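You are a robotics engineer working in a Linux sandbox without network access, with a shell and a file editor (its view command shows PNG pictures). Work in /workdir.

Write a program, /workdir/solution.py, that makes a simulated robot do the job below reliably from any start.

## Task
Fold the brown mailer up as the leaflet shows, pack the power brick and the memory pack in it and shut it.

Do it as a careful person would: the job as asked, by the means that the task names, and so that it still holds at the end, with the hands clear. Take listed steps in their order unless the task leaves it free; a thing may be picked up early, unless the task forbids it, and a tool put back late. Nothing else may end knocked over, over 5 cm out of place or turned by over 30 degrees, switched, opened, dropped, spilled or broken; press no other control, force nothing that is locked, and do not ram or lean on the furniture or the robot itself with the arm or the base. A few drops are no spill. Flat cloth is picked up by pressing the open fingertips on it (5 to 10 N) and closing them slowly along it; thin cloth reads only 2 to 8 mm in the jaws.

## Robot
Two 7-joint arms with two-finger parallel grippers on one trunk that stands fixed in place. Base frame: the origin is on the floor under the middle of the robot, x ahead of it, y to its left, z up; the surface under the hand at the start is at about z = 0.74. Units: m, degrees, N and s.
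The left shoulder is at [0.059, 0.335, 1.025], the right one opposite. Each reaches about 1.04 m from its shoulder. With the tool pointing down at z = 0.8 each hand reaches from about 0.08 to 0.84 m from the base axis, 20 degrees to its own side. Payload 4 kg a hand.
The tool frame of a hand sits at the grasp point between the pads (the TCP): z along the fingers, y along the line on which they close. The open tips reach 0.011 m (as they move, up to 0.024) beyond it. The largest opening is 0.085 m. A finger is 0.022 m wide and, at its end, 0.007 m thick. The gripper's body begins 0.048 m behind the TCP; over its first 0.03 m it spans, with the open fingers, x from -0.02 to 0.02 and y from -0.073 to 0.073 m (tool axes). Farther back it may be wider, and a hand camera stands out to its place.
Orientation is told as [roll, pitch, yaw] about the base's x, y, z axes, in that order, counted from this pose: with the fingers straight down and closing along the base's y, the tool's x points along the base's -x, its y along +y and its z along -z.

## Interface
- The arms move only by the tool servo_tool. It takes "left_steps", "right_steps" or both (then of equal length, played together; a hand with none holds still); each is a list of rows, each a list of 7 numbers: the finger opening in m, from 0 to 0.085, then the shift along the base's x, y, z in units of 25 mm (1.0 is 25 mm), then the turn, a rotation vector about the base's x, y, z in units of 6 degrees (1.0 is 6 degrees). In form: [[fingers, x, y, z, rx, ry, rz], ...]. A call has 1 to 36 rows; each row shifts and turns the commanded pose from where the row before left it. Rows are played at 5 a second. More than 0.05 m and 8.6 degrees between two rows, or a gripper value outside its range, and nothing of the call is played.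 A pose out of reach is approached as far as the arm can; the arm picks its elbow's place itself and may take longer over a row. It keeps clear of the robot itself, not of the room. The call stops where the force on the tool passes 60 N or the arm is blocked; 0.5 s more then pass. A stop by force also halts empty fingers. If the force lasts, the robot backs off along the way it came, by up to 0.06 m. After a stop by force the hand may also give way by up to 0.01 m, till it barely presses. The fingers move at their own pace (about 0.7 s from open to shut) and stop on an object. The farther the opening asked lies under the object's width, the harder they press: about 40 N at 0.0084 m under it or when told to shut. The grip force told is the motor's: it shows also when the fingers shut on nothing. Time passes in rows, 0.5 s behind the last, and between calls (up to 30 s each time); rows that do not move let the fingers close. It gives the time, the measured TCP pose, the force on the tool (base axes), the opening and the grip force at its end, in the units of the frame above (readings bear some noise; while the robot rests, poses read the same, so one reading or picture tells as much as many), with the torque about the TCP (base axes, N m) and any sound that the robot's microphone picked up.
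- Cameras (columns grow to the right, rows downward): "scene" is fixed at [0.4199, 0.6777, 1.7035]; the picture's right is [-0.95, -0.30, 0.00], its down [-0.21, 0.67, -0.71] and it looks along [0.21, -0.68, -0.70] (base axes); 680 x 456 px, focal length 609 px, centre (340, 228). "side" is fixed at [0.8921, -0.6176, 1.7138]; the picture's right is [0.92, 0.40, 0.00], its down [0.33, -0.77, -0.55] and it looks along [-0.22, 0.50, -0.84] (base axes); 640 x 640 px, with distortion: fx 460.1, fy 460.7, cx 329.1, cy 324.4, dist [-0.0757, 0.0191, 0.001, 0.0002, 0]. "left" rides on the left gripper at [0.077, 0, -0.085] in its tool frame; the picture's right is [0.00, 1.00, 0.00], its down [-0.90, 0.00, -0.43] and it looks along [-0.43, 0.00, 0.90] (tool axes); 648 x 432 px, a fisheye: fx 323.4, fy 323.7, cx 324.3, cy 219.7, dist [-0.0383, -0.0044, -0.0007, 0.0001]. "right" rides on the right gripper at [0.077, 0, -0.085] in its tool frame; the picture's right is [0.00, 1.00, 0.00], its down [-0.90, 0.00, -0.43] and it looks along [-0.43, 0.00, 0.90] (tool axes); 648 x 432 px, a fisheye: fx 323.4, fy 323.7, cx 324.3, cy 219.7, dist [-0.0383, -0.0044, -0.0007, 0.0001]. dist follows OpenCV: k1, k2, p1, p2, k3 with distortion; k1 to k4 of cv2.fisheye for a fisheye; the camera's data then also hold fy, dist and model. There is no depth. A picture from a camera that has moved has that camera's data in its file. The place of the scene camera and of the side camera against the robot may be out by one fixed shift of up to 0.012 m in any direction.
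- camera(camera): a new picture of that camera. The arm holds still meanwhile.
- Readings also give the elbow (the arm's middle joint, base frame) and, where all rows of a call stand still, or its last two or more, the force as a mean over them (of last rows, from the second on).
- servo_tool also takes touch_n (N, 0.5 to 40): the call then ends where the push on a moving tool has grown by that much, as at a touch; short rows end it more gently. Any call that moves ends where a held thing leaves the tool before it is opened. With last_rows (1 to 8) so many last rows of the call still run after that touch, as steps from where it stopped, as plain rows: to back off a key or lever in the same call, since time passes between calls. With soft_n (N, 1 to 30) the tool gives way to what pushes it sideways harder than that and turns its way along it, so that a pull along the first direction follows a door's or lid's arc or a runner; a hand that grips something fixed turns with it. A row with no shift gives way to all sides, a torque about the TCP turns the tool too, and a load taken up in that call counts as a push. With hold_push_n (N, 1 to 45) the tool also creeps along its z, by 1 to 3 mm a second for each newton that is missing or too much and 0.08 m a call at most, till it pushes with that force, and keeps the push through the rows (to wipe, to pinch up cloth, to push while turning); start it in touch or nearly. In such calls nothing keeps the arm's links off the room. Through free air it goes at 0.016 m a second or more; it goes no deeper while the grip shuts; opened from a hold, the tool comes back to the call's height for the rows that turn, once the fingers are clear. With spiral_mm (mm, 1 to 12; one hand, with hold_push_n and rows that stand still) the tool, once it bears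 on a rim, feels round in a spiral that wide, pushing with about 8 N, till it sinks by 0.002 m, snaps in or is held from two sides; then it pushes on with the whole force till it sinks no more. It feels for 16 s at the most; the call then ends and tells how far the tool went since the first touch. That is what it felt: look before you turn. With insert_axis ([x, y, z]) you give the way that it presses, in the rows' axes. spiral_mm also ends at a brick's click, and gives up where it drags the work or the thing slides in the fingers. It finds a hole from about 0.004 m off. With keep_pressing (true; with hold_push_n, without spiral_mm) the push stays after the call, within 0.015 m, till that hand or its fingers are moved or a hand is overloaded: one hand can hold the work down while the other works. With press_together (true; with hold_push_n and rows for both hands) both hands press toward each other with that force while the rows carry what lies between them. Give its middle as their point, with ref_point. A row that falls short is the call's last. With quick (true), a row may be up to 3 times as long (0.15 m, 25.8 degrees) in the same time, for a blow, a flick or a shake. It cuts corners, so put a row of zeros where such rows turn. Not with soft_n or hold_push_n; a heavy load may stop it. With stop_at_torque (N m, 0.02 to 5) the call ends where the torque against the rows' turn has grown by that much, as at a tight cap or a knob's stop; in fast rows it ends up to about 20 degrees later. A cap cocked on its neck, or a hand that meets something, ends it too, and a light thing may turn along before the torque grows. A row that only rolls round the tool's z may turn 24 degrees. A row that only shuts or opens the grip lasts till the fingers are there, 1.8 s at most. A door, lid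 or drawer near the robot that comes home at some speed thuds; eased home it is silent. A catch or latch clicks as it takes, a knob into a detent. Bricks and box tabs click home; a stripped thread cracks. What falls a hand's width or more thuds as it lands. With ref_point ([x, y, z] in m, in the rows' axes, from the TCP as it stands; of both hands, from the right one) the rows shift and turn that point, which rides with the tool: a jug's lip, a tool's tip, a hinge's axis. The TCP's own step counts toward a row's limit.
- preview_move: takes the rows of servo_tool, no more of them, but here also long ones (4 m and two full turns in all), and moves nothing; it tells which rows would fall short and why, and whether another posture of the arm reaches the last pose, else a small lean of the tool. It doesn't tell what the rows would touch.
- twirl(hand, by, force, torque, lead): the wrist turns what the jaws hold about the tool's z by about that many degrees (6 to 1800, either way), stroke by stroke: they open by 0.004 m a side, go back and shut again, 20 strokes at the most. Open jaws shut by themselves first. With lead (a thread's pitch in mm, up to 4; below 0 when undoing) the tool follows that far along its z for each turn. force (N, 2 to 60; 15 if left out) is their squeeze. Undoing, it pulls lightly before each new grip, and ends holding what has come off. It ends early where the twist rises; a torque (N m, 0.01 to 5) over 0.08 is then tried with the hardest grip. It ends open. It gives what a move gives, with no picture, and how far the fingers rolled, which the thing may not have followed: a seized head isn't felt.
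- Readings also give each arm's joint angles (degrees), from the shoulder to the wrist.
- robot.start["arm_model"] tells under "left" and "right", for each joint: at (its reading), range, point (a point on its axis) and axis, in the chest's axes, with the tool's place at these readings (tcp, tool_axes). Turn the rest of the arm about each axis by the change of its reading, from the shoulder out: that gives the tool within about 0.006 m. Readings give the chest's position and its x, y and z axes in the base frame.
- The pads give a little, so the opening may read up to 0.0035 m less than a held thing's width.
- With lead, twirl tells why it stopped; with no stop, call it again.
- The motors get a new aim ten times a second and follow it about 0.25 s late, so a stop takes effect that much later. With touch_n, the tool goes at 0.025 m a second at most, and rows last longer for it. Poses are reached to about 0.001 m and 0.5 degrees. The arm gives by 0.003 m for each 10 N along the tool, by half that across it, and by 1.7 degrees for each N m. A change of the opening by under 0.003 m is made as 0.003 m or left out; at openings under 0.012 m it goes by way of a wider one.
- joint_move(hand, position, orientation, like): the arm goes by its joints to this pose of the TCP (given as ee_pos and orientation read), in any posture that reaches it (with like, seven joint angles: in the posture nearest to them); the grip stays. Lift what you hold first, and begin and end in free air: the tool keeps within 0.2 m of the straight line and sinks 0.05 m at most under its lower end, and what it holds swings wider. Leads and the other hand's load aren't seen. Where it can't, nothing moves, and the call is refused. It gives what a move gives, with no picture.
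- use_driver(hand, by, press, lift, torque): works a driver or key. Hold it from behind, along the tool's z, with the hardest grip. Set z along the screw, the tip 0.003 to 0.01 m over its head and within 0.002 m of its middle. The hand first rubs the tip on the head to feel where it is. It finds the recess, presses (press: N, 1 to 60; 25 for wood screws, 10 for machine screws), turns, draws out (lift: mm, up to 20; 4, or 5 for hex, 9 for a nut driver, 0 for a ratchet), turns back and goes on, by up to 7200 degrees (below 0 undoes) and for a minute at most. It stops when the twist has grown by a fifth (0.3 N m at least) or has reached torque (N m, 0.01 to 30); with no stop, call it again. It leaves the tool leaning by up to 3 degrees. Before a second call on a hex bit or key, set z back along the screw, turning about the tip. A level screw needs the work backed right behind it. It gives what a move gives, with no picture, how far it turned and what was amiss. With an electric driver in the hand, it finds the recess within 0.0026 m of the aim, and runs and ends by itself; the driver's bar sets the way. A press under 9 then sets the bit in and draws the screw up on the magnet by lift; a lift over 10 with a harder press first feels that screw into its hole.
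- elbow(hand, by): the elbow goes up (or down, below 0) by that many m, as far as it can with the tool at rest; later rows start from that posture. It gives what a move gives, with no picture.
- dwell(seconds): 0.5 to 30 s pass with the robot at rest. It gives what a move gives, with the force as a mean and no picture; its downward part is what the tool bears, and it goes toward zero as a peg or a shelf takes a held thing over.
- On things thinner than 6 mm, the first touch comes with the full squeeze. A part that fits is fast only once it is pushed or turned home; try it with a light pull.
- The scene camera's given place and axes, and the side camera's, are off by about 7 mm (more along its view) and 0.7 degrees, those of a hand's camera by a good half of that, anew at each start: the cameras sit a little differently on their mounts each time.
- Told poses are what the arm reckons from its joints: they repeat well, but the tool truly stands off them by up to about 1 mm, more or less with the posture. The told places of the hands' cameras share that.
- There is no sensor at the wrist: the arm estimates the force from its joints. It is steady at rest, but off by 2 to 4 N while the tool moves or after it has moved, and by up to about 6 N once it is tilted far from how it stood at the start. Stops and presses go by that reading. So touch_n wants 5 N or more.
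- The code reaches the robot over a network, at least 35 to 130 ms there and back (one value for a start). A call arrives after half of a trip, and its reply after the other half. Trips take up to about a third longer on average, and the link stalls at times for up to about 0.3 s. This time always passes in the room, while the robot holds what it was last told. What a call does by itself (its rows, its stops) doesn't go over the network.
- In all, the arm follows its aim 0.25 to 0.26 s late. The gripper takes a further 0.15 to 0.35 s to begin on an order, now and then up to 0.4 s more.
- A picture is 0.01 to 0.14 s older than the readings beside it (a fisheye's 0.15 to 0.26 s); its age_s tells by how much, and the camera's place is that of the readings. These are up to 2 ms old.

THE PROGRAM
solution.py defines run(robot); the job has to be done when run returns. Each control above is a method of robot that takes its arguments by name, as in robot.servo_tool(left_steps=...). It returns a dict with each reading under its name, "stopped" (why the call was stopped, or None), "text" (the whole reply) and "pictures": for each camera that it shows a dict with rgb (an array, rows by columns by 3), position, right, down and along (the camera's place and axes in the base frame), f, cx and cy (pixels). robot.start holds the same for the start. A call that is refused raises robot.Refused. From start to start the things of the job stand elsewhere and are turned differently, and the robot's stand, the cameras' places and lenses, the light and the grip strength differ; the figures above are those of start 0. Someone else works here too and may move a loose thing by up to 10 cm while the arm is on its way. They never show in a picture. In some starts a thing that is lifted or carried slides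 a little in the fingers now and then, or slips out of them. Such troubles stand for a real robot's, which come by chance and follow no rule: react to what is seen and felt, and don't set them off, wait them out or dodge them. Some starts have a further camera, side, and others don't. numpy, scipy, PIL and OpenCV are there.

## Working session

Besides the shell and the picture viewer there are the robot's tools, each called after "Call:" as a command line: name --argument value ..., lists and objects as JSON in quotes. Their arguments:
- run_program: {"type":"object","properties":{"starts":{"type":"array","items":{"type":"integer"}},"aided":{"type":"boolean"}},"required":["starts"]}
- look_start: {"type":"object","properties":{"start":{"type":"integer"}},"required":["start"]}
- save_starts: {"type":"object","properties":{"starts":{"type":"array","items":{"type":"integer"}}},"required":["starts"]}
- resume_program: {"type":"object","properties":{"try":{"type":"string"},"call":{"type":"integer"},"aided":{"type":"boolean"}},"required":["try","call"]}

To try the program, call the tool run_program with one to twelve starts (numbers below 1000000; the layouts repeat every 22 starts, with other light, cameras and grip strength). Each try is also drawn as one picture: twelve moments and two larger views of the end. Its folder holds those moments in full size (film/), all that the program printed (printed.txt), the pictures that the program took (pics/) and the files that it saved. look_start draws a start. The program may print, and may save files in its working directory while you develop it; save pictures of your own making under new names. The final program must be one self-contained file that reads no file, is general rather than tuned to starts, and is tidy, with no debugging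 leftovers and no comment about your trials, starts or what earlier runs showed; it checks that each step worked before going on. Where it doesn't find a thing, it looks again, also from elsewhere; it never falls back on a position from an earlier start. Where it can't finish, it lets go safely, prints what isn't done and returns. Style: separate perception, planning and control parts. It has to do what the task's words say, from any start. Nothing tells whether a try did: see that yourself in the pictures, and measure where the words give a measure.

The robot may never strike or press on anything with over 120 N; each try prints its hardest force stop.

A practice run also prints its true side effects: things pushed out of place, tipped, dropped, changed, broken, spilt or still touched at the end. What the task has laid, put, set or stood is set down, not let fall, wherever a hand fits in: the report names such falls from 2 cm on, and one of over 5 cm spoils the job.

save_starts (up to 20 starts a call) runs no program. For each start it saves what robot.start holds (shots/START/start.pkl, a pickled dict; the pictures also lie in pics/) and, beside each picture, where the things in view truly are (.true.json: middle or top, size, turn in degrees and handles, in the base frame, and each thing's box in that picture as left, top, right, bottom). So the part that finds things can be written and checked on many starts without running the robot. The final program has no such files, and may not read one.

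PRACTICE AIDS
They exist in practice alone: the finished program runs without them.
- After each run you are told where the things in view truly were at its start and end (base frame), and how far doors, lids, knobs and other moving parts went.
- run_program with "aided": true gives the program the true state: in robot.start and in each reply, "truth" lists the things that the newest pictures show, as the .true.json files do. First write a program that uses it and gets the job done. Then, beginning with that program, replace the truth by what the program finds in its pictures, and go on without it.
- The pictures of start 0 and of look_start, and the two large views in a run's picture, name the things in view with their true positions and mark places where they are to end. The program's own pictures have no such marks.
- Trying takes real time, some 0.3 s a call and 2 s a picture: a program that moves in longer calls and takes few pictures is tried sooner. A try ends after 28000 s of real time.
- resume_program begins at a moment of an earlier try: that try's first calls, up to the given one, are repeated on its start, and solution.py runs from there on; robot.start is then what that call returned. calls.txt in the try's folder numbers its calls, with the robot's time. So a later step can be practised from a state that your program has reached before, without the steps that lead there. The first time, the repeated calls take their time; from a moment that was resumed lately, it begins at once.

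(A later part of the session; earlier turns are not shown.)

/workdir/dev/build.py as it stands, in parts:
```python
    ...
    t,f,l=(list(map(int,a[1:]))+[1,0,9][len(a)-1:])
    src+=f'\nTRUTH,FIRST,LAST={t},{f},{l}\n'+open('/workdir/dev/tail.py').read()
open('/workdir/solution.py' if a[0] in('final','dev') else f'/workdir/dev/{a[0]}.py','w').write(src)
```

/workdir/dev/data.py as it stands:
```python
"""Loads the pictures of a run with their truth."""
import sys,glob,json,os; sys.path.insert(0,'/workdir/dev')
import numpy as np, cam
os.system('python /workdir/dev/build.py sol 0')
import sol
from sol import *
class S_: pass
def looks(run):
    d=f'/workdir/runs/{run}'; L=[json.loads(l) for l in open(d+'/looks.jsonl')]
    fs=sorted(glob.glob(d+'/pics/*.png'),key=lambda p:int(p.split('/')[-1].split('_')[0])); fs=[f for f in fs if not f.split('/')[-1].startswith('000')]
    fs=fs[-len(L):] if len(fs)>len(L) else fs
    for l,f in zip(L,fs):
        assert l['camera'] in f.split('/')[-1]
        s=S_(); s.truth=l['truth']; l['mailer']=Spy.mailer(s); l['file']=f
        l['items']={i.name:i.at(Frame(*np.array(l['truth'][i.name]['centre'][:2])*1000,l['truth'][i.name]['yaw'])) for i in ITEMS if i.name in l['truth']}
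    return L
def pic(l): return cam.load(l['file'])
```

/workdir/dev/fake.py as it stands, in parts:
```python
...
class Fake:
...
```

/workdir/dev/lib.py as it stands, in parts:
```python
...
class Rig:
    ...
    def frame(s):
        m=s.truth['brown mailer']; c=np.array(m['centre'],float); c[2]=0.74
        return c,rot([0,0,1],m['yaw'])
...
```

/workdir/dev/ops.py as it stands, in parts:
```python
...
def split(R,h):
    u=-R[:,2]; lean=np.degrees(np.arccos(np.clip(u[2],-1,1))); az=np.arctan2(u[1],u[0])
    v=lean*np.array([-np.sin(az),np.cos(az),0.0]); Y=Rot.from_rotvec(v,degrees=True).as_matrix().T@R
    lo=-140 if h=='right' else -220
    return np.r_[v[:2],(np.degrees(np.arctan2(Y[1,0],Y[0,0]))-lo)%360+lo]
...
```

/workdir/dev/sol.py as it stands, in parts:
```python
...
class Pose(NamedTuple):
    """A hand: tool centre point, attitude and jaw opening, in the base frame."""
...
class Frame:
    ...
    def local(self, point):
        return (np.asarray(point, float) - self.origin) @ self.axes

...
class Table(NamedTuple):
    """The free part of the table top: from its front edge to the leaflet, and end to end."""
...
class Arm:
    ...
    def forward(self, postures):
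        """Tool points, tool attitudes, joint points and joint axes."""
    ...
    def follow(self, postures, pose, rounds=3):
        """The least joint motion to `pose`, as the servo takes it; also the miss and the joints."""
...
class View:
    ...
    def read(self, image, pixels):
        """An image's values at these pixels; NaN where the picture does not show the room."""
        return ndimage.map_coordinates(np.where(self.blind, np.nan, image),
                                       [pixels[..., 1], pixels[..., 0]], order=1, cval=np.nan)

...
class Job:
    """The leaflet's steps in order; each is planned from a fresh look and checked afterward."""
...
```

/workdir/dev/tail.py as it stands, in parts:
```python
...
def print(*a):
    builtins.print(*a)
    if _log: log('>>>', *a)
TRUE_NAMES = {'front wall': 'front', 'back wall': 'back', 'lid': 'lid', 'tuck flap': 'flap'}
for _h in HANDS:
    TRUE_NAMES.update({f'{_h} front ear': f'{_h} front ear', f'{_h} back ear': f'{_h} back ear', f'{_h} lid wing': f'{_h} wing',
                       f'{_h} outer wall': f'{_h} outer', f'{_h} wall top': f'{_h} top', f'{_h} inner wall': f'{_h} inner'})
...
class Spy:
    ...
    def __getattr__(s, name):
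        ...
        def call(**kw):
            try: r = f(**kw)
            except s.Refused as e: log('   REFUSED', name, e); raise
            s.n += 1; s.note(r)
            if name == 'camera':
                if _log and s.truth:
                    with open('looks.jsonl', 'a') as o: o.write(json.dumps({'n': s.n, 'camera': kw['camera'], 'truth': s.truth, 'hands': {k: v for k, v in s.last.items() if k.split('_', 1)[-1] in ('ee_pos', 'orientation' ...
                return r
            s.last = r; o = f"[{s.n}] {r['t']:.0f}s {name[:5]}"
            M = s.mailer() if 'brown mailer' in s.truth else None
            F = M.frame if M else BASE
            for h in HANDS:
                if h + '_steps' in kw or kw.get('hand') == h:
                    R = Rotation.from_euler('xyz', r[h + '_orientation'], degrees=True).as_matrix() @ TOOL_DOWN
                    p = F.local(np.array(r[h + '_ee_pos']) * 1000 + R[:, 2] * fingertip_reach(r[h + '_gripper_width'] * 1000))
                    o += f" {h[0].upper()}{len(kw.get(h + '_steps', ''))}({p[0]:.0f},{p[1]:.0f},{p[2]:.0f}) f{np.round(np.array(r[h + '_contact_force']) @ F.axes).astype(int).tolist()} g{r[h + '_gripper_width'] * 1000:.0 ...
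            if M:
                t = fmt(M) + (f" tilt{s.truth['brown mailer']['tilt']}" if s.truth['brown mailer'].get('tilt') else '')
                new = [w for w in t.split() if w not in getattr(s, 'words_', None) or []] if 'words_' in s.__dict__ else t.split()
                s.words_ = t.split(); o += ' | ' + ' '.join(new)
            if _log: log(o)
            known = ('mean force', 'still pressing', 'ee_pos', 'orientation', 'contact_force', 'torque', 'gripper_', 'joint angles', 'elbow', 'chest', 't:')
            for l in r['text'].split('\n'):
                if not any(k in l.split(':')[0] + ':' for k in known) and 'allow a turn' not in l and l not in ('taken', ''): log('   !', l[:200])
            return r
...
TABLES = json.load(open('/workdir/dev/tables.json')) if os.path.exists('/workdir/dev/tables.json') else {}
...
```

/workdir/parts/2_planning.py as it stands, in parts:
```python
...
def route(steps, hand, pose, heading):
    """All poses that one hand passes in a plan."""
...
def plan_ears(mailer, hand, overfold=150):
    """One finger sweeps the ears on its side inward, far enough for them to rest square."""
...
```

View /workdir/runs/051_start4/film.png

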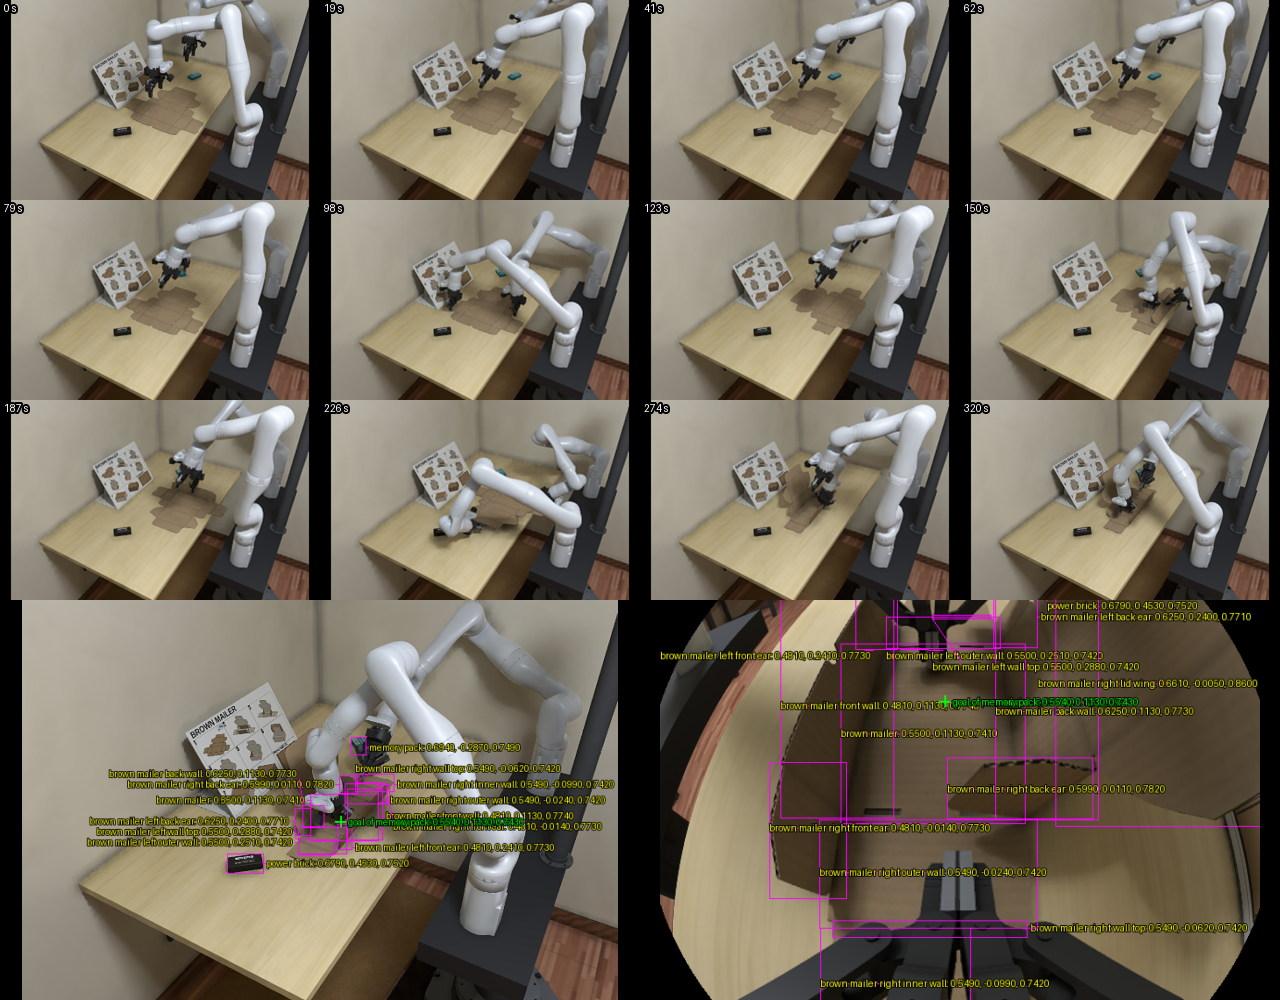

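```bash
cd /workdir; ls runs/051_start4; tail -n 5 runs/051_start4/calls.txt | cut -c1-400; grep -v "hardest press\|stops so far" runs/051_start4/log.txt | cut -c1-200 | sed -n 1,175p | grep -v "^  *File\|^    [a-z~]"
```

```text
calls.txt
film
film.png
finds.jsonl
log.txt
looks.jsonl
pics
printed.txt
solution.py
127 313.0 s dwell
128 316.8 s servo_tool
129 317.8 s servo_tool
130 319.3 s servo_tool
131 320.4 s servo_tool
##### finding the blank and the two things real 0s
[1] 6s servo L27(79,-47,270) f[-1,-2,-2] g0 R27(70,413,271) f[-1,0,0] g0 | (569.0,202.0,178.9)
[2] 9s joint L0(79,-47,269) f[0,-1,-1] g0 | 
[3] 11s joint R0(71,413,271) f[-1,0,0] g0 | 
[6] 13s servo L6(-75,-99,286) f[0,0,0] g0 | 
[8] 16s servo R7(-87,501,286) f[0,-1,-1] g0 | 
[10] 19s servo L7(59,-107,270) f[-1,-1,-1] g0 | 
[11] 21s servo R8(50,353,270) f[-1,-1,2] g0 | 
[12] 25s servo L15(6,-32,255) f[1,0,0] g0 | 
[14] 28s servo L13(61,3,230) f[-1,-1,0] g0 | 
[16] 36s servo L36(41,-8,210) f[0,-1,0] g0 | 
[18] 40s servo L15(59,-107,270) f[1,0,-1] g0 | 
[19] 41s servo R4(49,353,270) f[0,-1,1] g0 | 
[20] 45s servo R15(3,202,255) f[-1,0,0] g0 | (569.1,202.0,179.0)
[22] 48s servo R13(58,169,231) f[-1,0,0] g0 | 
[24] 56s servo R36(37,179,210) f[-1,0,0] g0 | 
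[26] 58s servo L4(59,-107,270) f[1,1,0] g0 | 
[27] 62s servo R15(50,352,269) f[-1,-1,-2] g0 | (569.0,202.0,178.9)
  calibrated [+0.2 +0.7 -0.4] {"left": [1.801, -3.035, -2.293, -0.143, -0.23, 0.05], "right": [0.839, -2.657, 1.267, -0.347, -0.335, -0.393]}
  table [313.6, 834.0, -547.2, 730.1]
  item memory pack [0.586, -0.292, 0.749] 71.0  ERR [-2.0 -0.5 +0.0] [0.78 0.46] 
  item power brick [0.679, 0.453, 0.752] 41.0  ERR [+3.5 -2.5 +0.0] [0.73 0.44] 
##### sliding the blank to the table's edge real 66s
== plan_parking {'place': (694, -287, 139), 'heading': 0, 'lean': 0, 'flip': 0} {'left': (None, 100), 'right': (None, 96)}
[28] 69s servo R15(-26,494,123) f[-1,0,0] g80 | (569.1,202.0,179.0)
  item memory pack [0.586, -0.292, 0.749] 71.0  ERR [-2.0 -1.0 +0.0] [0.83 0.43] 
[30] 71s servo R5(-26,493,12) f[-1,-1,0] g80 | 
[31] 73s servo R5(-26,494,4) f[-2,0,0] g51 | 
[32] 74s servo R2(-26,493,44) f[-1,0,-1] g51 | 
[33] 77s servo R11(-135,487,44) f[0,-1,-1] g51 | (569.0,202.0,178.9)
[34] 78s servo R2(-134,487,13) f[-1,-1,1] g51 | 
[35] 79s servo R3(-134,487,5) f[-2,-1,0] g51 | 
[36] 81s servo R5(-134,487,11) f[-1,-2,0] g78 | 
[37] 83s servo R6(-134,486,140) f[0,-1,-1] g78 | 
[38] 85s servo L4(53,-107,270) f[1,0,-1] g0 | 
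[39] 90s servo R22(44,353,270) f[1,0,0] g0 | 
  look (569.0,202.0,178.9) 
  item memory pack [0.694, -0.287, 0.749] 139.0  ERR [-1.5 -1.0 +0.0] [0.79 0.43] 
== <lambda> {} {'left': (None, 38), 'right': ([-18, 24, -66, 99, 43, 60, -61], 68)}
[42] 94s joint R0(43,354,270) f[0,0,0] g0 | 
[43] 98s servo L14(-176,-77,10) f[0,0,-1] g0 R14(178,78,8) f[-1,-1,-1] g0 | 
[44] 99s servo L4(-171,-71,1) f[-1,-2,-1] g0 R4(171,71,-1) f[-2,0,1] g0 | (569.0,201.9,178.9)
[45] 107s servo L36(-168,-69,-1) f[-3,2,2] g0 R36(169,81,-1) f[0,1,0] g0 | (419.6,74.8,-106.6)
[46] 109s servo L9(-168,-71,-0) f[-4,2,3] g0 R9(168,78,-1) f[0,1,1] g0 | (401.6,40.6,-91.4)
[47] 111s servo L7(-173,-76,130) f[0,1,-2] g0 R7(174,83,130) f[1,0,0] g0 | 
[48] 115s servo L16(-230,39,271) f[0,0,-2] g0 | 
[49] 119s servo R16(229,47,270) f[-2,0,1] g0 | (401.7,40.7,-91.0)
  look (401.7,40.7,-91.0) 
  item memory pack [0.694, -0.287, 0.749] 139.0  ERR [+0.0 -1.0 +0.0] [0.8  0.42] 
  item power brick [0.679, 0.453, 0.752] 41.0  ERR [+3.0 -2.5 +0.0] [0.74 0.45] 
##### raising the front wall real 129s
== plan_front_wall {} {'left': (None, 95), 'right': ([-28, 53, -116, 111, 69, 98, -92], -32)}
[52] 124s joint R0(226,46,276) f[0,1,0] g0 | 
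   ! the right forearm leant on something, up to 50 N
[53] 128s servo L17(-26,30,18) f[-1,0,-1] g0 | (401.6,40.6,-91.4)
   ! the right forearm leant on something, up to 49 N
[54] 130s servo L6(-26,29,5) f[-3,-4,14] g0 | 
   ! the right forearm leant on something, up to 43 N
[55] 132s servo L4(-26,29,5) f[-2,-4,26] g0 | 
   ! the right forearm leant on something, up to 38 N
[56] 133s servo L3(-26,29,5) f[0,-1,23] g0 | 
   ! the right forearm leant on something, up to 40 N
  look (401.6,40.6,-91.4) 
[58] 139s servo R30(32,-146,-32) f[-1,0,-1] g0 | 
   ! right hand out of reach, approached as far as the arm can: row 29 (row 29: the arm would meet the robot's body; short by 0.003 m and 0.0 degrees)
   ! the right forearm leant on something, up to 42 N
[59] 145s servo R24(26,-34,30) f[2,-3,4] g0 | (402.4,40.0,-90.9) front=135
[60] 150s dwell | 
[61] 153s servo R9(26,-94,35) f[0,1,1] g0 | front=78
[62] 154s servo R3(26,-120,137) f[0,1,0] g0 | 
[63] 156s servo L4(-26,29,25) f[0,0,-1] g0 | 
[64] 158s servo L4(-26,30,135) f[0,0,-1] g0 | 
[65] 161s servo L16(-231,35,271) f[1,1,-1] g0 | 
[66] 167s servo R27(230,44,271) f[-1,1,0] g0 | (402.3,40.0,-91.0)
  look (402.3,40.0,-91.0) front=78
##### raising the back wall real 182s
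== plan_carry {'goal': (494, 0, 0)} {'left': (None, 100), 'right': ([33, 1, 4, 113, 14, 48, -36], 27)}
[69] 174s joint R0(230,44,271) f[0,1,0] g0 | 
[70] 177s servo R16(0,-83,102) f[-1,1,0] g45 | (402.4,40.0,-90.9)
[71] 179s servo R5(1,-65,21) f[-1,1,1] g45 | 
[72] 181s servo R5(0,-65,19) f[-1,0,0] g3 | (403.4,40.0,-90.9)
[73] 187s servo R26(-0,-66,20) f[2,0,0] g3 | (495.6,-0.6,-0.3) front=77 tilt1
[74] 188s servo R1(-0,-66,19) f[2,0,0] g3 | front=78
[75] 190s servo R4(-0,-66,21) f[2,0,0] g45 | (495.2,-0.8,0.0)
[76] 191s servo R3(-0,-83,103) f[1,0,-1] g45 | 
[77] 192s servo R2(-1,-98,176) f[2,0,0] g45 | 
[78] 194s servo L4(-52,311,269) f[1,0,-1] g0 | 
[79] 196s servo R7(-52,-150,269) f[1,0,-1] g0 | (495.1,-0.7,0.1)
  look (495.1,-0.7,0.1) front=78
== plan_back_wall {} {'left': (None, 54), 'right': ([-20, 54, -113, 108, 70, 99, -96], 6)}
[82] 200s joint R0(-51,-150,269) f[1,-1,0] g0 | 
[83] 202s servo R7(0,-83,102) f[2,0,0] g45 | (495.2,-0.8,0.0)
[84] 204s servo R5(-1,-65,21) f[2,0,0] g45 | 
[85] 206s servo R5(-0,-65,19) f[1,0,0] g3 | (495.2,-0.6,-0.2)
[86] 208s servo R3(-6,-65,84) f[2,0,-1] g3 | (488.6,-1.0,-0.4) front=72 tilt16
[87] 213s servo L19(44,352,51) f[0,1,-1] g0 | (488.4,-1.0,-0.4)
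[88] 215s servo L6(44,296,10) f[1,1,-1] g0 | (488.2,-1.0,-0.4) LW=2
[89] 217s servo R7(-1,-65,19) f[2,0,0] g3 | (496.0,-0.4,-0.2) front=80 back=2 lid=2 tilt3
[90] 219s servo R4(-1,-66,21) f[1,-1,0] g45 | (496.0,-0.8,0.0) front=78
[91] 220s servo R3(-1,-83,103) f[2,1,0] g45 | (496.0,-1.0,0.0)
[92] 226s servo R28(-142,-18,25) f[0,1,1] g0 | (495.8,-3.7,0.1)
[93] 228s servo R6(-143,-16,10) f[-1,-3,17] g0 | back=4 lid=4
[94] 229s servo R4(-143,-16,10) f[-2,-2,27] g0 | (496.1,-3.7,0.1)
[95] 231s servo R3(-143,-16,10) f[1,1,26] g0 | 
[96] 236s servo L25(-41,-109,126) f[0,0,2] g0 | back=136 lid=14 flap=2 LBE=-2
[97] 242s dwell | back=137 lid=12 LBE=-4
[98] 245s servo L11(-42,176,185) f[1,0,-1] g0 | back=76
[99] 246s servo L2(-42,232,226) f[1,0,-1] g0 | 
[100] 247s servo R4(-142,-16,30) f[1,0,0] g0 | (495.1,-3.7,0.1)
[101] 249s servo R4(-142,-16,140) f[1,1,0] g0 | 
[102] 253s servo L18(-51,313,271) f[0,0,-2] g0 | 
[103] 259s servo R28(-52,-147,270) f[1,0,0] g0 | 
  look (495.1,-3.7,0.1) front=78 back=76
##### folding the ears in real 310s
== plan_carry {'goal': (550, 113, -90)} {'left': (None, 100), 'right': ([-27, 14, -74, 108, 36, 56, -62], 37)}
[106] 262s joint R0(-51,-147,270) f[0,0,1] g0 | 
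[107] 264s servo R7(-0,-83,102) f[1,1,0] g45 | (495.2,-3.8,0.0)
[108] 265s servo R5(-0,-66,21) f[3,1,0] g45 | 
[109] 268s servo R5(-0,-66,19) f[0,1,1] g3 | (495.6,-3.8,-0.1)
[110] 274s servo R26(1,-65,20) f[1,0,0] g3 | (548.6,112.2,-90.2) front=77 back=71 tilt1
[111] 274s servo R1(1,-65,19) f[1,1,0] g3 | (549.2,112.8,-90.0) front=78
[112] 276s servo R4(1,-66,21) f[1,0,0] g45 | 
[113] 278s servo R3(1,-83,103) f[-1,2,0] g45 | 
[114] 279s servo R2(1,-99,176) f[0,2,0] g45 | 
[115] 280s servo L6(-197,-29,270) f[0,0,-1] g0 | 
[116] 285s servo R21(263,-29,270) f[0,1,1] g0 | (549.0,112.8,-90.0)
  look (549.0,112.8,-90.0) front=78 back=71
== plan_ears {'hand': 'right'} {'left': (None, 100), 'right': ([48, 12, 25, 100, 5, 48, -28], 24)}
[119] 290s joint R0(263,-29,270) f[-1,2,0] g0 | 
[120] 294s servo L17(-55,-6,18) f[0,0,0] g0 | (549.2,112.8,-90.0)
[121] 296s servo L6(-56,-5,5) f[-2,-4,13] g0 | (549.2,112.4,-90.1)
[122] 297s servo L4(-56,-6,5) f[-3,-6,27] g0 | (549.4,112.4,-90.3)
[123] 298s servo L3(-56,-6,5) f[-1,-2,24] g0 | 
  look (549.4,112.4,-90.3) front=78 back=71
[125] 303s servo R19(144,95,8) f[3,2,5] g0 | 
[126] 308s servo R20(67,38,25) f[-1,1,0] g0 | back=67 RBE=147
[127] 313s dwell | 
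[128] 317s servo R12(126,31,28) f[2,3,0] g0 | (549.6,112.4,-90.3) RBE=85
[129] 318s servo R3(148,30,45) f[1,2,1] g0 | (549.4,112.2,-90.2)
   ! the right upper arm leant on something, up to 25 N
   ! stopped in row 3 (right hand): the arm was blocked (upper arm on something outside); the commanded pose is now the measured one
>>> Trying again: stopped in row 3 (right hand): the arm was blocked (upper arm on something outside); the commanded pose is now the measured one
[130] 319s servo R4(148,31,45) f[2,3,1] g0 | 
[131] 320s servo R5(147,17,54) f[0,5,0] g0 | (549.6,113.0,-90.2)
   ! the right upper arm leant on something, up to 46 N
   ! stopped in row 3 (right hand): the arm was blocked (upper arm on something outside); the commanded pose is now the measured one
Traceback (most recent call last):
<run_path>.Trouble: stopped in row 3 (right hand): the arm was blocked (upper arm on something outside); the commanded pose is now the measured one

During handling of the above exception, another exception occurred:

Traceback (most recent call last):
```

```bash
cd /workdir; python - <<'E'
s=open('dev/tail.py').read()
s=s.replace("""            s.last = r; o =""","""            if _log:
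                with open('calls.jsonl', 'a') as o: o.write(json.dumps({'n': s.n, 'name': name, 'kw': kw, 'r': {k: v for k, v in r.items() if k.split('_', 1)[-1] in ('ee_pos', 'orientation', 'gripper_width', 'joint angles', 'elbow', 'contact_force', 'stopped', 't')}, 'keys': [k for k in r if k not in s.start]}, default=lambda x: np.asarray(x).tolist()) + '\\n')
            s.last = r; o =""")
s=s.replace("known = ('mean force',","known = ('hardest press', 'stops so far', 'mean force',")
s=s.replace("""g{r[h + '_gripper_width'] * 1000:.0f}".replace(', ', ',')""","""g{r[h + '_gripper_width'] * 1000:.0f} e{r[h + '_elbow'][1] * 1000:.0f}".replace(', ', ',')""")
open('dev/tail.py','w').write(s)
E
cat > /tmp/t3.py <<'E'
import sys; sys.path.insert(0,'/workdir/dev')
from margins import *
from builtins import print
L=looks('051_start4'); l=L[-1]; print(l['n'],l['hands'])
job=Job(Fake(4,verbose=False)); t=Table(*TABLES['4']); arm=job.arms.models['right']; job.mailer=l['mailer']
q=np.array([l['hands']['right_joint angles']]); p,R,J,A=arm.forward(q); print(p,l['hands']['right_ee_pos'],np.round(J[0]))
P=route(plan_ears(l['mailer'],'right'),'right',Pose(p[0],R[0]),0)
for i,x in enumerate(P):
    q,miss,J=arm.follow(q,x)
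    if i%4==0: print(i,np.round(l['mailer'].frame.local(x.point)),np.round(q[0]),np.round(J[0,3]),np.round(J[0,5]))
E
python /tmp/t3.py; grep -v "hardest press\|stops so far" runs/051_start0/log.txt | cut -c1-200 | sed -n '/plan_inner_wall/,$p' | grep -v "^  *File\|^    [a-z~]" | head -120
```

```text
124 {'left_ee_pos': [0.5438, 0.1757, 0.7684], 'left_orientation': [0.8, -18.1, -90.4], 'left_gripper_width': 0.0, 'left_joint angles': [11.8, 45.8, 7.9, 99.0, -39.1, 39.5, -64.6], 'right_ee_pos': [0.5107, -0.1503, 1.0324], 'right_orientation': [0.2, 22.2, -179.8], 'right_gripper_width': 0.0, 'right_joint angles': [46.7, 12.3, 22.8, 100.4, 6.2, 48.4, -28.3]}
[[ 510.85859174 -150.08750643 1031.71966645]] [0.5107, -0.1503, 1.0324] [[  60. -330.  896.]
 [  64. -334. 1025.]
 [  99. -305. 1230.]
 [ 128. -267. 1435.]
 [ 304. -187. 1358.]
 [ 395. -149. 1319.]
 [ 458. -150. 1163.]]
0 [263. -37. 292.] [ 47.  12.  23. 100.   6.  48. -28.] [ 128. -267. 1435.] [ 395. -149. 1319.]
4 [250.  -1. 239.] [ 24.  20.  10.  99. -19.  44.  22.] [ 197. -276. 1419.] [ 466. -213. 1268.]
8 [237.  34. 187.] [  4.  33.  -5.  93. -35.  47.  63.] [ 288. -321. 1378.] [ 539. -273. 1195.]
12 [224.  70. 134.] [ -9.  50. -17.  83. -39.  53.  95.] [ 375. -386. 1299.] [ 610. -324. 1100.]
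16 [205.  97.  67.] [-13.  67. -25.  70. -38.  57. 116.] [ 435. -423. 1192.] [ 661. -343.  989.]
20 [166.  72.  29.] [-11.  69. -27.  77. -40.  48. 121.] [ 444. -414. 1177.] [ 632. -304.  950.]
24 [160.  44.  39.] [-14.  66. -31.  87. -44.  39. 127.] [ 430. -430. 1198.] [ 590. -297.  962.]
28 [133.  25.  48.] [-12.  62. -34.  95. -47.  28. 129.] [ 421. -416. 1223.] [ 554. -258.  985.]
32 [110.  18.  53.] [ -0.  52. -31. 103. -52.   7. 126.] [ 391. -336. 1285.] [ 493. -173. 1036.]
36 [79. 23. 51.] [ 38.  45.   5. 101. -53.   6. 106.] [ 299. -151. 1321.] [ 450.  -61. 1059.]
40 [88. 20. 53.] [ 29.  45.  -3. 102. -54.   7. 111.] [ 322. -191. 1323.] [ 462.  -88. 1061.]
44 [113.  19.  52.] [ -3.  54. -32. 103. -55.   9. 131.] [ 397. -352. 1276.] [ 500. -187. 1030.]
48 [136.  26.  47.] [-12.  62. -32.  94. -50.  30. 131.] [ 421. -410. 1226.] [ 557. -264.  983.]
52 [223.  26. 107.] [-20.  54. -28.  95. -45.  44. 128.] [ 377. -450. 1275.] [ 561. -354. 1039.]
56 [219. -13. 106.] [-15.  47. -23. 105. -53.  38. 107.] [ 353. -417. 1315.] [ 513. -331. 1058.]
60 [214. -52. 105.] [-10.  40. -19. 114. -62.  33.  85.] [ 326. -382. 1347.] [ 464. -306. 1075.]
64 [210. -90. 104.] [ -4.  35. -16. 122. -71.  27.  64.] [ 296. -351. 1372.] [ 415. -279. 1090.]
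68 [ 159. -100.   29.] [   3.   47.  -20.  123. -111.   18.   95.] [ 365. -322. 1315.] [ 403. -222. 1019.]
72 [161. -58.  38.] [ -2.  49. -22. 113. -70.  20.  49.] [ 374. -344. 1305.] [ 462. -233. 1024.]
76 [142. -29.  45.] [  7.  49. -11. 103. -62.  32.  25.] [ 375. -299. 1302.] [ 509. -220. 1029.]
80 [114. -20.  49.] [ 19.  48.  -0.  96. -55.  38.  -3.] [ 358. -234. 1307.] [ 528. -167. 1051.]
84 [ 79. -28.  51.] [ 42.  49.  18.  85. -35.  46. -32.] [ 300. -120. 1300.] [ 521.  -38. 1092.]
88 [ 80. -27.  51.] [ 42.  49.  17.  85. -35.  46. -32.] [ 301. -122. 1300.] [ 521.  -40. 1092.]
92 [ 99. -21.  51.] [ 29.  47.   8.  92. -48.  40. -22.] [ 333. -183. 1309.] [ 527. -117. 1071.]
96 [131. -24.  47.] [  9.  49.  -9. 101. -60.  35.  16.] [ 377. -288. 1299.] [ 520. -209. 1031.]
100 [199. -29. 125.] [  3.  38.  -6. 104. -52.  44.  15.] [ 321. -324. 1355.] [ 510. -277. 1108.]
== plan_inner_wall {'hand': 'right'} {'left': (None, 100), 'right': (None, 100)}
[205] 503s servo L17(-58,-9,16) f[0,0,-1] g0 | (562.6,38.6,-90.3)
[206] 505s servo L6(-58,-8,3) f[-2,-4,14] g0 | 
[207] 506s servo L4(-58,-8,3) f[-2,-6,24] g0 | 
[208] 508s servo L3(-58,-8,3) f[0,-1,22] g0 | 
  look (562.6,38.6,-90.3) front=72 back=68 LFE=86 LBE=87 LO=45 RFE=85 RBE=85 RO=44
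[210] 514s servo R28(255,-9,64) f[0,-1,2] g56 | 
[211] 520s servo R25(89,-8,82) f[1,1,5] g56 | front=71 RFE=110 RBE=111 RO=96 RT=50 RI=16
[212] 521s servo L4(-58,-7,24) f[1,-1,-2] g0 | 
[213] 522s servo L3(-59,-8,104) f[1,0,-3] g0 | (562.6,38.7,-90.3) RI=17
[214] 524s servo L6(-102,10,123) f[0,0,0] g83 | (562.7,38.7,-90.0)
[215] 525s servo L3(-102,9,79) f[2,-1,1] g83 | 
[216] 527s servo L5(-101,13,70) f[0,1,11] g85 | LBE=88
[217] 528s servo L2(-100,12,68) f[1,0,3] g75 | (562.7,39.0,-90.0) RFE=107 RBE=106 RO=94 RT=53 RI=16
   ! stopped in row 2 (left hand): the held thing left the tool; the commanded pose is now the measured one
[218] 530s servo L2(-101,11,67) f[2,0,8] g78 | LBE=87 RFE=105 RT=54 RI=15
[219] 531s servo L2(-101,10,65) f[1,1,6] g71 | LFE=85 LBE=86 RFE=102 RBE=105 RO=92 RT=56
[220] 532s servo L2(-101,10,64) f[1,1,6] g64 | RFE=98 RBE=103 RO=91 RT=57
[221] 534s servo L2(-102,10,63) f[2,2,5] g58 | RFE=91 RBE=94 RO=90 RT=58
[222] 535s servo L2(-102,10,62) f[1,1,6] g52 | RFE=90 RBE=91
[223] 536s servo L2(-102,10,61) f[1,0,8] g46 | LO=43 RBE=90 RT=59
[224] 538s servo L2(-101,10,61) f[1,1,8] g40 | LBE=88 LO=42
[225] 539s servo L2(-100,10,61) f[0,1,10] g34 | RW=-2 RT=60
[226] 543s servo R15(88,-9,21) f[0,-1,3] g36 | (562.6,38.9,-90.2) front=83 RT=71 RI=81
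[227] 544s servo R3(89,-8,15) f[-2,-1,2] g32 | RT=72 RI=86
[228] 547s servo R13(100,-8,13) f[1,-2,0] g9 | RT=69 RI=111
[229] 549s servo R5(100,-8,14) f[-1,0,2] g30 | RFE=89 RO=89 RT=65 RI=104
[230] 551s servo R3(97,-10,99) f[0,0,0] g30 | (564.0,35.7,-90.0) RFE=86 RBE=88 RO=56 RT=40 RI=61 tilt3
[231] 552s servo R4(95,-11,89) f[-1,-1,1] g0 | (564.0,36.0,-89.0) RBE=89 RO=55 RT=42 RI=64 tilt2
[232] 553s servo R2(93,-12,77) f[-1,0,3] g0 | (564.0,35.7,-89.0) RO=54 RT=45 RI=71 tilt1
[233] 555s servo R8(87,-12,70) f[-3,-5,23] g0 | RFE=98 RO=61 RT=42 RI=74
[234] 556s servo R2(94,-12,130) f[0,1,-1] g0 | (564.0,36.0,-89.0) lid=-3 LFE=84 RFE=86 RO=55 RT=40 RI=60 tilt1
[235] 558s servo L3(-102,10,79) f[0,1,-1] g33 | LFE=83 LBE=87 RBE=85 RO=54
[236] 559s servo L4(-102,10,190) f[2,0,-1] g33 | (563.9,36.1,-89.0) front=79
[237] 564s servo L19(-233,-22,269) f[0,0,0] g0 | (564.2,36.1,-89.4) back=76
[238] 570s servo R31(226,-28,269) f[0,0,1] g0 | (564.0,36.0,-89.0)
  look (564.0,36.0,-89.0) front=79 back=76 LFE=83 LBE=87 LO=42 RFE=86 RBE=85 RO=54 RT=40 RI=60
== plan_inner_wall {'hand': 'right'} {'left': (None, 100), 'right': (None, 100)}
[241] 576s servo L17(-59,-9,17) f[2,0,1] g0 | (564.4,35.9,-89.2)
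[242] 578s servo L6(-58,-8,4) f[-2,-5,13] g0 | (564.3,35.7,-89.4)
[243] 579s servo L4(-58,-8,3) f[-2,-6,26] g0 | (564.6,35.7,-89.3)
[244] 580s servo L3(-58,-8,4) f[1,0,24] g0 | 
  look (564.6,35.7,-89.3) front=79 back=76 LFE=83 LBE=87 LO=42 RFE=86 RBE=85 RO=54 RT=40 RI=60
[246] 587s servo R28(236,-9,81) f[-2,0,2] g57 | (564.6,35.8,-89.3)
[247] 592s servo R22(90,-8,80) f[0,0,2] g57 | RFE=85
[248] 593s servo L4(-58,-7,24) f[1,-1,-1] g0 | (564.4,36.0,-89.1)
[249] 594s servo L3(-59,-7,104) f[1,0,0] g0 | (564.3,36.0,-89.0)
[250] 596s servo L6(-102,10,120) f[3,-1,-1] g64 | 
[251] 597s servo L3(-101,8,76) f[2,0,1] g64 | 
[252] 599s servo L5(-101,10,66) f[2,-1,8] g65 | LBE=88
[253] 600s servo L2(-101,10,65) f[1,0,7] g62 | 
[254] 602s servo L2(-101,10,64) f[1,0,6] g58 | 
[255] 602s servo L2(-102,9,63) f[1,1,5] g53 | LBE=87
[256] 604s servo L2(-101,9,62) f[1,1,5] g49 | LBE=88 LO=41 RBE=86
[257] 605s servo L2(-101,10,61) f[1,0,6] g45 | LO=39 RFE=86
[258] 606s servo L2(-101,9,61) f[0,0,6] g42 | RBE=87 RO=53
[259] 607s servo L2(-101,9,60) f[1,-1,5] g37 | LO=38 RBE=88
[260] 608s servo L2(-101,9,59) f[1,-1,6] g34 | LFE=84
[261] 612s servo R15(98,-8,63) f[2,-5,9] g36 | (566.0,39.0,-89.0) LFE=85 LBE=90 LO=39 RFE=85 RBE=86 RO=48 RT=107 RI=6
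   ! stopped in row 15 (right hand): the force on the tool passed its limit at 61 N (the readings are from after the stop); the commanded pose is now the measured one
>>> Trying again: stopped in row 15 (right hand): the force on the tool passed its limit at 61 N (the readings are from after the stop); the commanded pose is now the measured one
[262] 613s servo L4(-99,8,60) f[1,-2,3] g33 | LFE=86 RFE=84 RO=46 RT=103 RI=12
[263] 615s servo L5(-99,-7,148) f[3,1,-1] g33 | (566.2,39.1,-89.4) front=88 back=87 LFE=85 RBE=85 RT=102
[264] 616s servo R4(98,-7,62) f[0,-1,2] g54 | (566.3,40.1,-89.1) front=82 back=81 RFE=82 RBE=83 RO=40 RT=98 RI=16
[265] 618s servo R5(93,-7,151) f[0,1,-1] g54 | (566.1,40.1,-89.0) LBE=87 RO=47 RT=67 RI=10
[266] 622s servo L19(-255,-25,268) f[2,0,0] g0 | (566.3,40.1,-89.1) front=79 back=76
[267] 629s servo R31(204,-31,266) f[1,-1,1] g0 | (566.1,40.1,-89.0)
  look (566.1,40.1,-89.0) front=79 back=76 LFE=85 LBE=87 LO=39 RFE=82 RBE=83 RO=47 RT=67 RI=10
== plan_inner_wall {'hand': 'right'} {'left': (None, 100), 'right': (None, 100)}
[270] 634s servo L17(-58,-8,17) f[1,1,2] g0 | (566.4,40.0,-89.1)
[271] 636s servo L6(-58,-8,3) f[-2,-3,14] g0 | 
[272] 638s servo L4(-58,-8,3) f[-3,-5,27] g0 | 
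[273] 639s servo L3(-58,-8,3) f[0,-1,25] g0 | 
  look (566.4,40.0,-89.1) front=79 back=76 LFE=85 LBE=87 LO=39 RFE=82 RBE=83 RO=47 RT=67 RI=10
[275] 645s servo R28(249,-8,71) f[0,0,1] g56 | 
[276] 650s servo R22(90,-8,80) f[0,0,2] g56 | RO=48 RT=80 RI=17
[277] 652s servo L4(-58,-7,24) f[0,1,0] g0 | RT=79
[278] 654s servo L3(-57,-7,103) f[0,0,1] g0 | (566.3,40.0,-89.2)
[279] 656s servo L6(-102,9,121) f[1,-1,0] g65 | (566.3,40.0,-89.0) RO=49
[280] 658s servo L3(-101,8,76) f[2,0,1] g65 | 
[281] 659s servo L5(-101,10,66) f[0,-1,7] g66 | LFE=86
[282] 661s servo L2(-102,9,64) f[0,0,7] g61 | 
[283] 662s servo L2(-102,9,63) f[1,0,6] g57 | LFE=85 RFE=83
[284] 663s servo L2(-102,10,62) f[1,1,6] g53 | LBE=86 RFE=84 RBE=84
[285] 664s servo L2(-102,9,61) f[0,1,7] g49 | RFE=85 RBE=85
[286] 665s servo L2(-102,10,61) f[0,0,7] g45 | LO=38 RFE=86 RBE=86
[287] 666s servo L2(-102,9,60) f[1,0,6] g41 | RBE=87
[288] 668s servo L2(-102,9,59) f[0,1,7] g38 | 
[289] 669s servo L2(-102,9,59) f[0,1,8] g34 | LBE=87 RBE=88
[290] 673s servo R15(95,-8,63) f[0,-4,7] g37 | (566.7,41.3,-89.0) LFE=86 LBE=88 RFE=88 RBE=87 RO=47 RT=107 RI=7
   ! stopped in row 14 (right hand): the force on the tool passed its limit at 61 N (the readings are from after the stop); the commanded pose is now the measured one
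>>> Trying again: stopped in row 14 (right hand): the force on the tool passed its limit at 61 N (the readings are from after the stop); the commanded pose is now the measured one
[291] 674s servo L4(-101,9,60) f[0,-1,5] g34 | RFE=85 RBE=86 RO=45 RT=104 RI=11
[292] 676s servo L5(-101,-6,147) f[0,-1,-1] g34 | (566.7,41.3,-89.4) front=88 back=88 RFE=84 RI=12
[293] 677s servo R4(96,-6,62) f[0,-1,2] g53 | (567.7,42.1,-88.9) front=83 back=82 RFE=82 RBE=84 RO=40 RT=99 RI=16
[294] 679s servo R5(91,-8,152) f[1,0,1] g53 | (568.1,42.1,-89.0) LBE=87 RO=47 RT=69 RI=10
[295] 683s servo L19(-260,-23,268) f[1,0,0] g0 | (567.7,42.1,-88.9) front=79 back=76
[296] 690s servo R31(200,-31,267) f[-1,-1,0] g0 | (568.1,42.1,-89.0)
  look (568.1,42.1,-89.0) front=79 back=76 LFE=86 LBE=87 LO=38 RFE=82 RBE=84 RO=47 RT=69 RI=10
Traceback (most recent call last):
<run_path>.Trouble: the right outer and the right top and the right inner did not stay folded

##### FAILED real 861s
```

```bash
cd /workdir; ls runs | tr '\n' ' '; for r in $(grep -l "seated" runs/0[34]*/log.txt); do echo $r; done; f=$(grep -l "seated" runs/0[34]*/log.txt | head -3); for x in $f; do echo == $x; grep -v "^\[" $x | cut -c1-220 | head -48; done
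```

```text
003_start0 004_start0 005_start0 006_start0 007_start0 008_start0 009_start0 010_start0 011_start0 012_start0 013_start0 014_start0 015_start0 016_start0 017_start0 018_start0 019_start0 020_start0 021_start0 022_start0 023_start0 024_start0 025_start0 026_start0 027_start0 028_start0 029_start0 030_start0 031_start0 032_start0 033_start0 034_start0 035_start0 036_start0 037_start0 038_start0 039_start0 040_start0 041_start0 042_start0 043_start0 044_start0 045_start0 046_start0 047_start0 048_start0 049_start0 050_start0 050_start1 050_start10 050_start2 050_start3 050_start4 050_start5 050_start6 050_start7 050_start8 050_start9 051_start0 051_start10 051_start4 051_start6 runs/043_start0/log.txt
== runs/043_start0/log.txt
   !  heard: click, click
   !  heard: click, click
```

```bash
cd /workdir; cut -c1-230 runs/043_start0/log.txt | head -90; tail -12 runs/043_start0/solution.py | cut -c1-250
```

```text
[0] 438s start: L(-101.8,4.8,80.3) f(1,-1,7) g35 R(99.5,-8.9,136.9) f(1,1,-0) g30 M(0,0,1;-90,0) LBE=87 LFE=83 LOW=41 RFE=90 RIW=101 ROW=90 RWT=78
   !  heard: click, click
[3] 442s seat: R(96.8,-7.9,95.5) f(-1,-1,8) g0 M(0,0,1;-90,0) LBE=87 LFE=83 LOW=41 RFE=90 RIW=98 ROW=90 RWT=81
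[4] 443s seat: R(96.1,-7.6,95.1) f(-0,-2,16) g0 M(0,0,1;-90,0) LBE=87 LFE=83 LOW=41 RFE=90 RIW=97 ROW=90 RWT=83
[5] 444s seat: R(95.7,-7.6,93.7) f(2,-5,24) g0 M(0,0,1;-90,0) LBE=87 LFE=83 LOW=41 RFE=90 RIW=86 ROW=90 RWT=94
[6] 445s seated: R(97.5,-7.7,154.5) f(-1,0,1) g0 M(0,0,1;-90,0) LBE=87 LFE=83 LOW=41 RFE=90 RIW=86 ROW=90 RWT=93
[7] 449s free: L(-102.6,3.2,207.1) f(1,-1,-1) g34 R(97.3,-7.6,154.1) f(-1,0,2) g0 M(0,0,1;-90,0) BW=91 FW=88 RFE=90 RIW=86 ROW=90 RWT=93
[8] 454s rest: L(-291.0,-93.7,257.1) f(3,-0,1) g0 R(368.6,-93.1,260.4) f(-2,1,2) g0 M(0,0,1;-90,0) LBE=87 LFE=83 LOW=41 RFE=90 ROW=90 RWT=93
[15] 475s half: L(-91.9,-7.9,100.8) f(1,-1,4) g56 R(59.7,-7.7,26.4) f(-1,-1,24) g0 M(0,0,1;-90,0) BW=91 FW=88 LBE=90 LFE=90 LIW=13 LOW=90 LWT=62 RFE=90 RIW=86 ROW=90 RWT=93
[16] 478s down: L(-87.4,-7.5,44.6) f(1,1,4) g36 M(0,0,1;-90,0) BW=91 FW=88 LBE=90 LFE=90 LIW=52 LOW=89 LWT=98 RFE=90 RIW=86 ROW=90 RWT=93
[17] 482s shut: L(-100.5,-8.4,39.2) f(1,-2,4) g9 M(0,0,1;-90,0) BW=91 FW=87 LBE=90 LFE=90 LIW=109 LOW=90 LWT=71 RFE=90 RIW=86 ROW=90 RWT=93
[19] 487s open: L(-99.5,-7.8,121.8) f(1,0,0) g30 M(0,0,1;-90,0) BW=91 FW=88 LBE=90 LFE=90 LIW=102 LOW=90 LWT=78 RFE=90 RIW=86 ROW=90 RWT=93
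   !  heard: click, click
[22] 490s seat: L(-96.7,-7.6,95.5) f(-0,-2,5) g0 M(0,0,1;-90,0) BW=91 FW=89 LBE=90 LFE=90 LIW=98 LOW=90 LWT=81 RFE=90 RIW=86 ROW=90 RWT=93
[23] 492s seat: L(-95.8,-7.8,94.3) f(-1,-5,16) g0 M(0,0,1;-90,0) BW=91 FW=89 LBE=90 LFE=90 LIW=92 LOW=90 LWT=88 RFE=90 RIW=86 ROW=90 RWT=93
[24] 493s seat: L(-95.6,-7.8,93.7) f(-1,-7,24) g0 M(0,0,1;-90,0) BW=91 FW=89 LBE=90 LFE=90 LIW=86 LOW=90 LWT=94 RFE=90 RIW=86 ROW=90 RWT=93
[25] 494s seated: L(-97.1,-7.7,154.5) f(1,-1,1) g0 M(0,0,1;-90,0) BW=91 FW=89 LFE=90 LIW=86 LOW=90 LWT=93 RFE=90 RIW=86 ROW=90 RWT=93
[27] 503s rest: L(-290.9,-93.0,259.9) f(3,-0,-0) g0 R(368.1,-92.5,260.1) f(0,-1,1) g0 M(0,0,1;-90,0) LBE=90 LFE=90 LIW=86 LOW=90 LWT=93 RFE=90 ROW=90 RWT=93
import sys; sys.path.insert(0,'/workdir/dev')
from ops import *
from lib import print
def run(robot):
    g=Rig2(robot); g.g['left']=0.034; F=Box(0.552,0.039,-90)
    g.strict=False; g.show('start',F)
    seat(g,F,'right'); unhold(g,'left',0.13); g.show('free',F); rest(g,'left','right'); g.show('rest',F); g.pic('side')
    roll(g,F,'left'); rest(g,'left','right'); g.show('rest',F); g.pic('side','scene')
```

```bash
cd /workdir; cut -c1-230 runs/042_start0/log.txt | head -60; tail -6 runs/042_start0/solution.py | cut -c1-250; grep -n "heard" runs/051_start0/log.txt | head
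```

```text
[0] 419s start: L(-101.9,5.8,80.4) f(2,-0,8) g35 R(90.4,-8.4,61.3) f(0,1,3) g31 M(0,0,1;-90,0) LBE=87 LFE=84 LOW=45 RBE=90 RFE=90 RIW=47 ROW=89 RWT=98
[1] 420s al36: R(87.2,-7.8,55.9) f(-1,-2,4) g37 M(0,0,1;-90,0) FW=87 LBE=87 LFE=84 LOW=45 RBE=90 RFE=90 RIW=44 ROW=90 RWT=98
[2] 421s al30: R(87.1,-7.6,46.8) f(-1,-1,4) g37 M(0,0,1;-90,0) FW=87 LBE=87 LFE=84 LOW=45 RBE=90 RFE=90 RIW=50 ROW=90 RWT=98
[3] 422s al24: R(88.4,-7.3,39.7) f(1,0,6) g34 M(0,0,1;-90,0) FW=87 LBE=87 LFE=84 LOW=45 RBE=90 RFE=90 RIW=56 ROW=90 RWT=98
[4] 423s al20: R(90.3,-8.2,36.4) f(-0,-0,5) g31 M(0,0,1;-90,0) FW=87 LBE=87 LFE=84 LOW=45 RBE=90 RFE=90 RIW=60 ROW=90 RWT=99
[6] 425s w26 8.0: R(91.4,-8.2,36.7) f(-2,-0,2) g28 M(0,0,2;-90,0) FW=87 LBE=87 LFE=84 LOW=45 RBE=90 RFE=90 RIW=64 ROW=90 RWT=97
[7] 427s w21 8.2: R(93.5,-7.3,37.3) f(-1,1,3) g24 M(0,1,1;-90,0) FW=87 LBE=87 LFE=84 LOW=44 RBE=90 RFE=90 RIW=79 ROW=89 RWT=87
[8] 428s w16 11.7: R(97.0,-7.6,38.3) f(0,-1,3) g18 M(1,1,1;-90,0) FW=87 LBE=87 LFE=83 LOW=42 RBE=90 RFE=90 RIW=94 ROW=89 RWT=76
[9] 430s w11 5.9: R(99.0,-7.4,38.4) f(-3,-0,4) g13 M(0,1,1;-90,0) FW=87 LBE=87 LFE=83 LOW=41 RBE=90 RFE=90 RIW=106 ROW=90 RWT=70
[10] 432s w6 10.6: R(100.2,-7.4,38.4) f(-2,-0,5) g9 M(0,1,1;-90,0) FW=87 LBE=87 LFE=83 LOW=41 RBE=90 RFE=90 RIW=109 ROW=90 RWT=71
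[11] 434s w0 40.4: R(100.3,-7.4,38.3) f(2,-1,8) g9 M(0,1,1;-90,0) FW=87 LBE=87 LFE=83 LOW=41 RBE=90 RFE=90 RIW=108 ROW=90 RWT=72
[14] 438s open: L(-102.0,5.8,80.3) f(1,-1,7) g35 R(99.4,-7.8,136.7) f(1,1,-0) g30 M(0,1,1;-90,0) LBE=87 LFE=83 LOW=41 RBE=90 RFE=90 RIW=101 ROW=90 RWT=78
        g.go(h,jaws(F,s,x,z,105.5-x),v=0.006,hold=1); g.show(f'al{al}',F,[h])
    g.pic('side')
    for w in (26,21,16,11,6,0):
        g.go(h,jaws(F,s,104.7-max(w,10),13,max(w,10))[:2]+(w/1000,),hold=3); g.show(f'w{w} {g.last["right_gripper_force"]}',F,[h])
    g.pic('side')
    g.go(h,(None,None,0.03),hold=4); g.go(h,g.back(h,0.1)); g.show('open',F); g.pic('side')
```

```bash
cd /workdir; grep -v "hardest press\|stops so far" runs/051_start0/log.txt | cut -c1-200 | sed -n '/plan_back_wall/,/plan_inner_wall/p' | grep "==\|front=\|back=\|!" 
```

```text
== plan_back_wall {} {'left': (None, 94), 'right': (None, 79)}
[84] 202s servo R3(-6,-65,84) f[-1,2,1] g3 | (638.2,0.0,-1.0) front=72 tilt16
[87] 210s servo R7(-0,-65,19) f[-1,0,3] g3 | (644.6,0.4,-0.7) front=81 back=2 lid=2 tilt3
[88] 212s servo R4(-0,-66,22) f[-1,1,2] g45 | (644.6,0.2,-0.5) front=78
[91] 221s servo R6(-142,-17,11) f[-4,-2,15] g0 | (644.6,-3.3,-0.6) back=4 lid=4
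[94] 229s servo L25(-39,-109,126) f[1,2,3] g0 | back=136 lid=13 flap=2 LBE=-2
[95] 235s dwell | back=137 lid=12 LBE=-4
[96] 238s servo L11(-41,175,185) f[0,-1,2] g0 | back=76
  look (644.6,-3.3,-0.6) front=78 back=76
== plan_carry {'goal': (563, 40, -90)} {'left': (None, 100), 'right': (None, 52)}
[107] 266s servo R26(0,-65,21) f[0,-1,1] g3 | (563.2,40.8,-89.5) back=72
  look (563.0,40.4,-90.0) front=78 back=72
== plan_ears {'hand': 'right'} {'left': (None, 100), 'right': (None, 46)}
  look (563.2,40.2,-90.0) front=78 back=72
[122] 298s servo R20(66,38,26) f[0,1,1] g0 | back=68 RBE=147
[127] 315s servo R18(68,-32,27) f[1,0,1] g0 | front=75 RFE=148
[129] 322s servo R12(123,-26,27) f[-3,0,2] g0 | front=73 RFE=86
  look (563.0,40.4,-90.0) front=73 back=68 RFE=86 RBE=85
== plan_ears {'hand': 'left'} {'left': (None, 46), 'right': (None, 100)}
  look (563.2,40.2,-90.0) front=73 back=68 RFE=86 RBE=85
[148] 372s servo L18(-68,-33,28) f[1,1,1] g0 | front=74 LFE=148
[150] 380s servo L12(-124,-27,29) f[0,0,1] g0 | front=72 LFE=86
  look (562.5,39.9,-90.0) front=72 back=68 LFE=86 LBE=87 RFE=85 RBE=85
== plan_outer_wall {'hand': 'right'} {'left': (None, 60), 'right': (None, 68)}
[161] 402s servo L2(-3,-66,47) f[2,-1,-1] g3 | (561.0,41.6,-90.1) front=65 LO=4 tilt9
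[164] 410s servo L3(-1,-67,18) f[0,-1,4] g3 | (561.6,39.6,-89.7) front=72 RO=8 RT=4 RI=4
  look (562.0,42.1,-90.0) front=72 back=68 LFE=86 LBE=87 RFE=86 RBE=85 RO=45
== plan_outer_wall {'hand': 'left'} {'left': ([10, 9, 1, 103, 5, 46, -12], 100), 'right': (None, 36)}
[185] 458s servo R2(2,-67,38) f[-2,2,0] g3 | (562.2,41.0,-90.0) front=71 RFE=85 tilt9
[188] 465s servo R3(-1,-67,19) f[0,0,2] g3 | (562.4,41.6,-90.3) front=72 LO=8 LT=4 LI=4
  look (562.7,38.7,-90.0) front=72 back=68 LFE=86 LBE=87 LO=45 RFE=85 RBE=85 RO=44
== plan_inner_wall {'hand': 'right'} {'left': (None, 100), 'right': (None, 100)}
```

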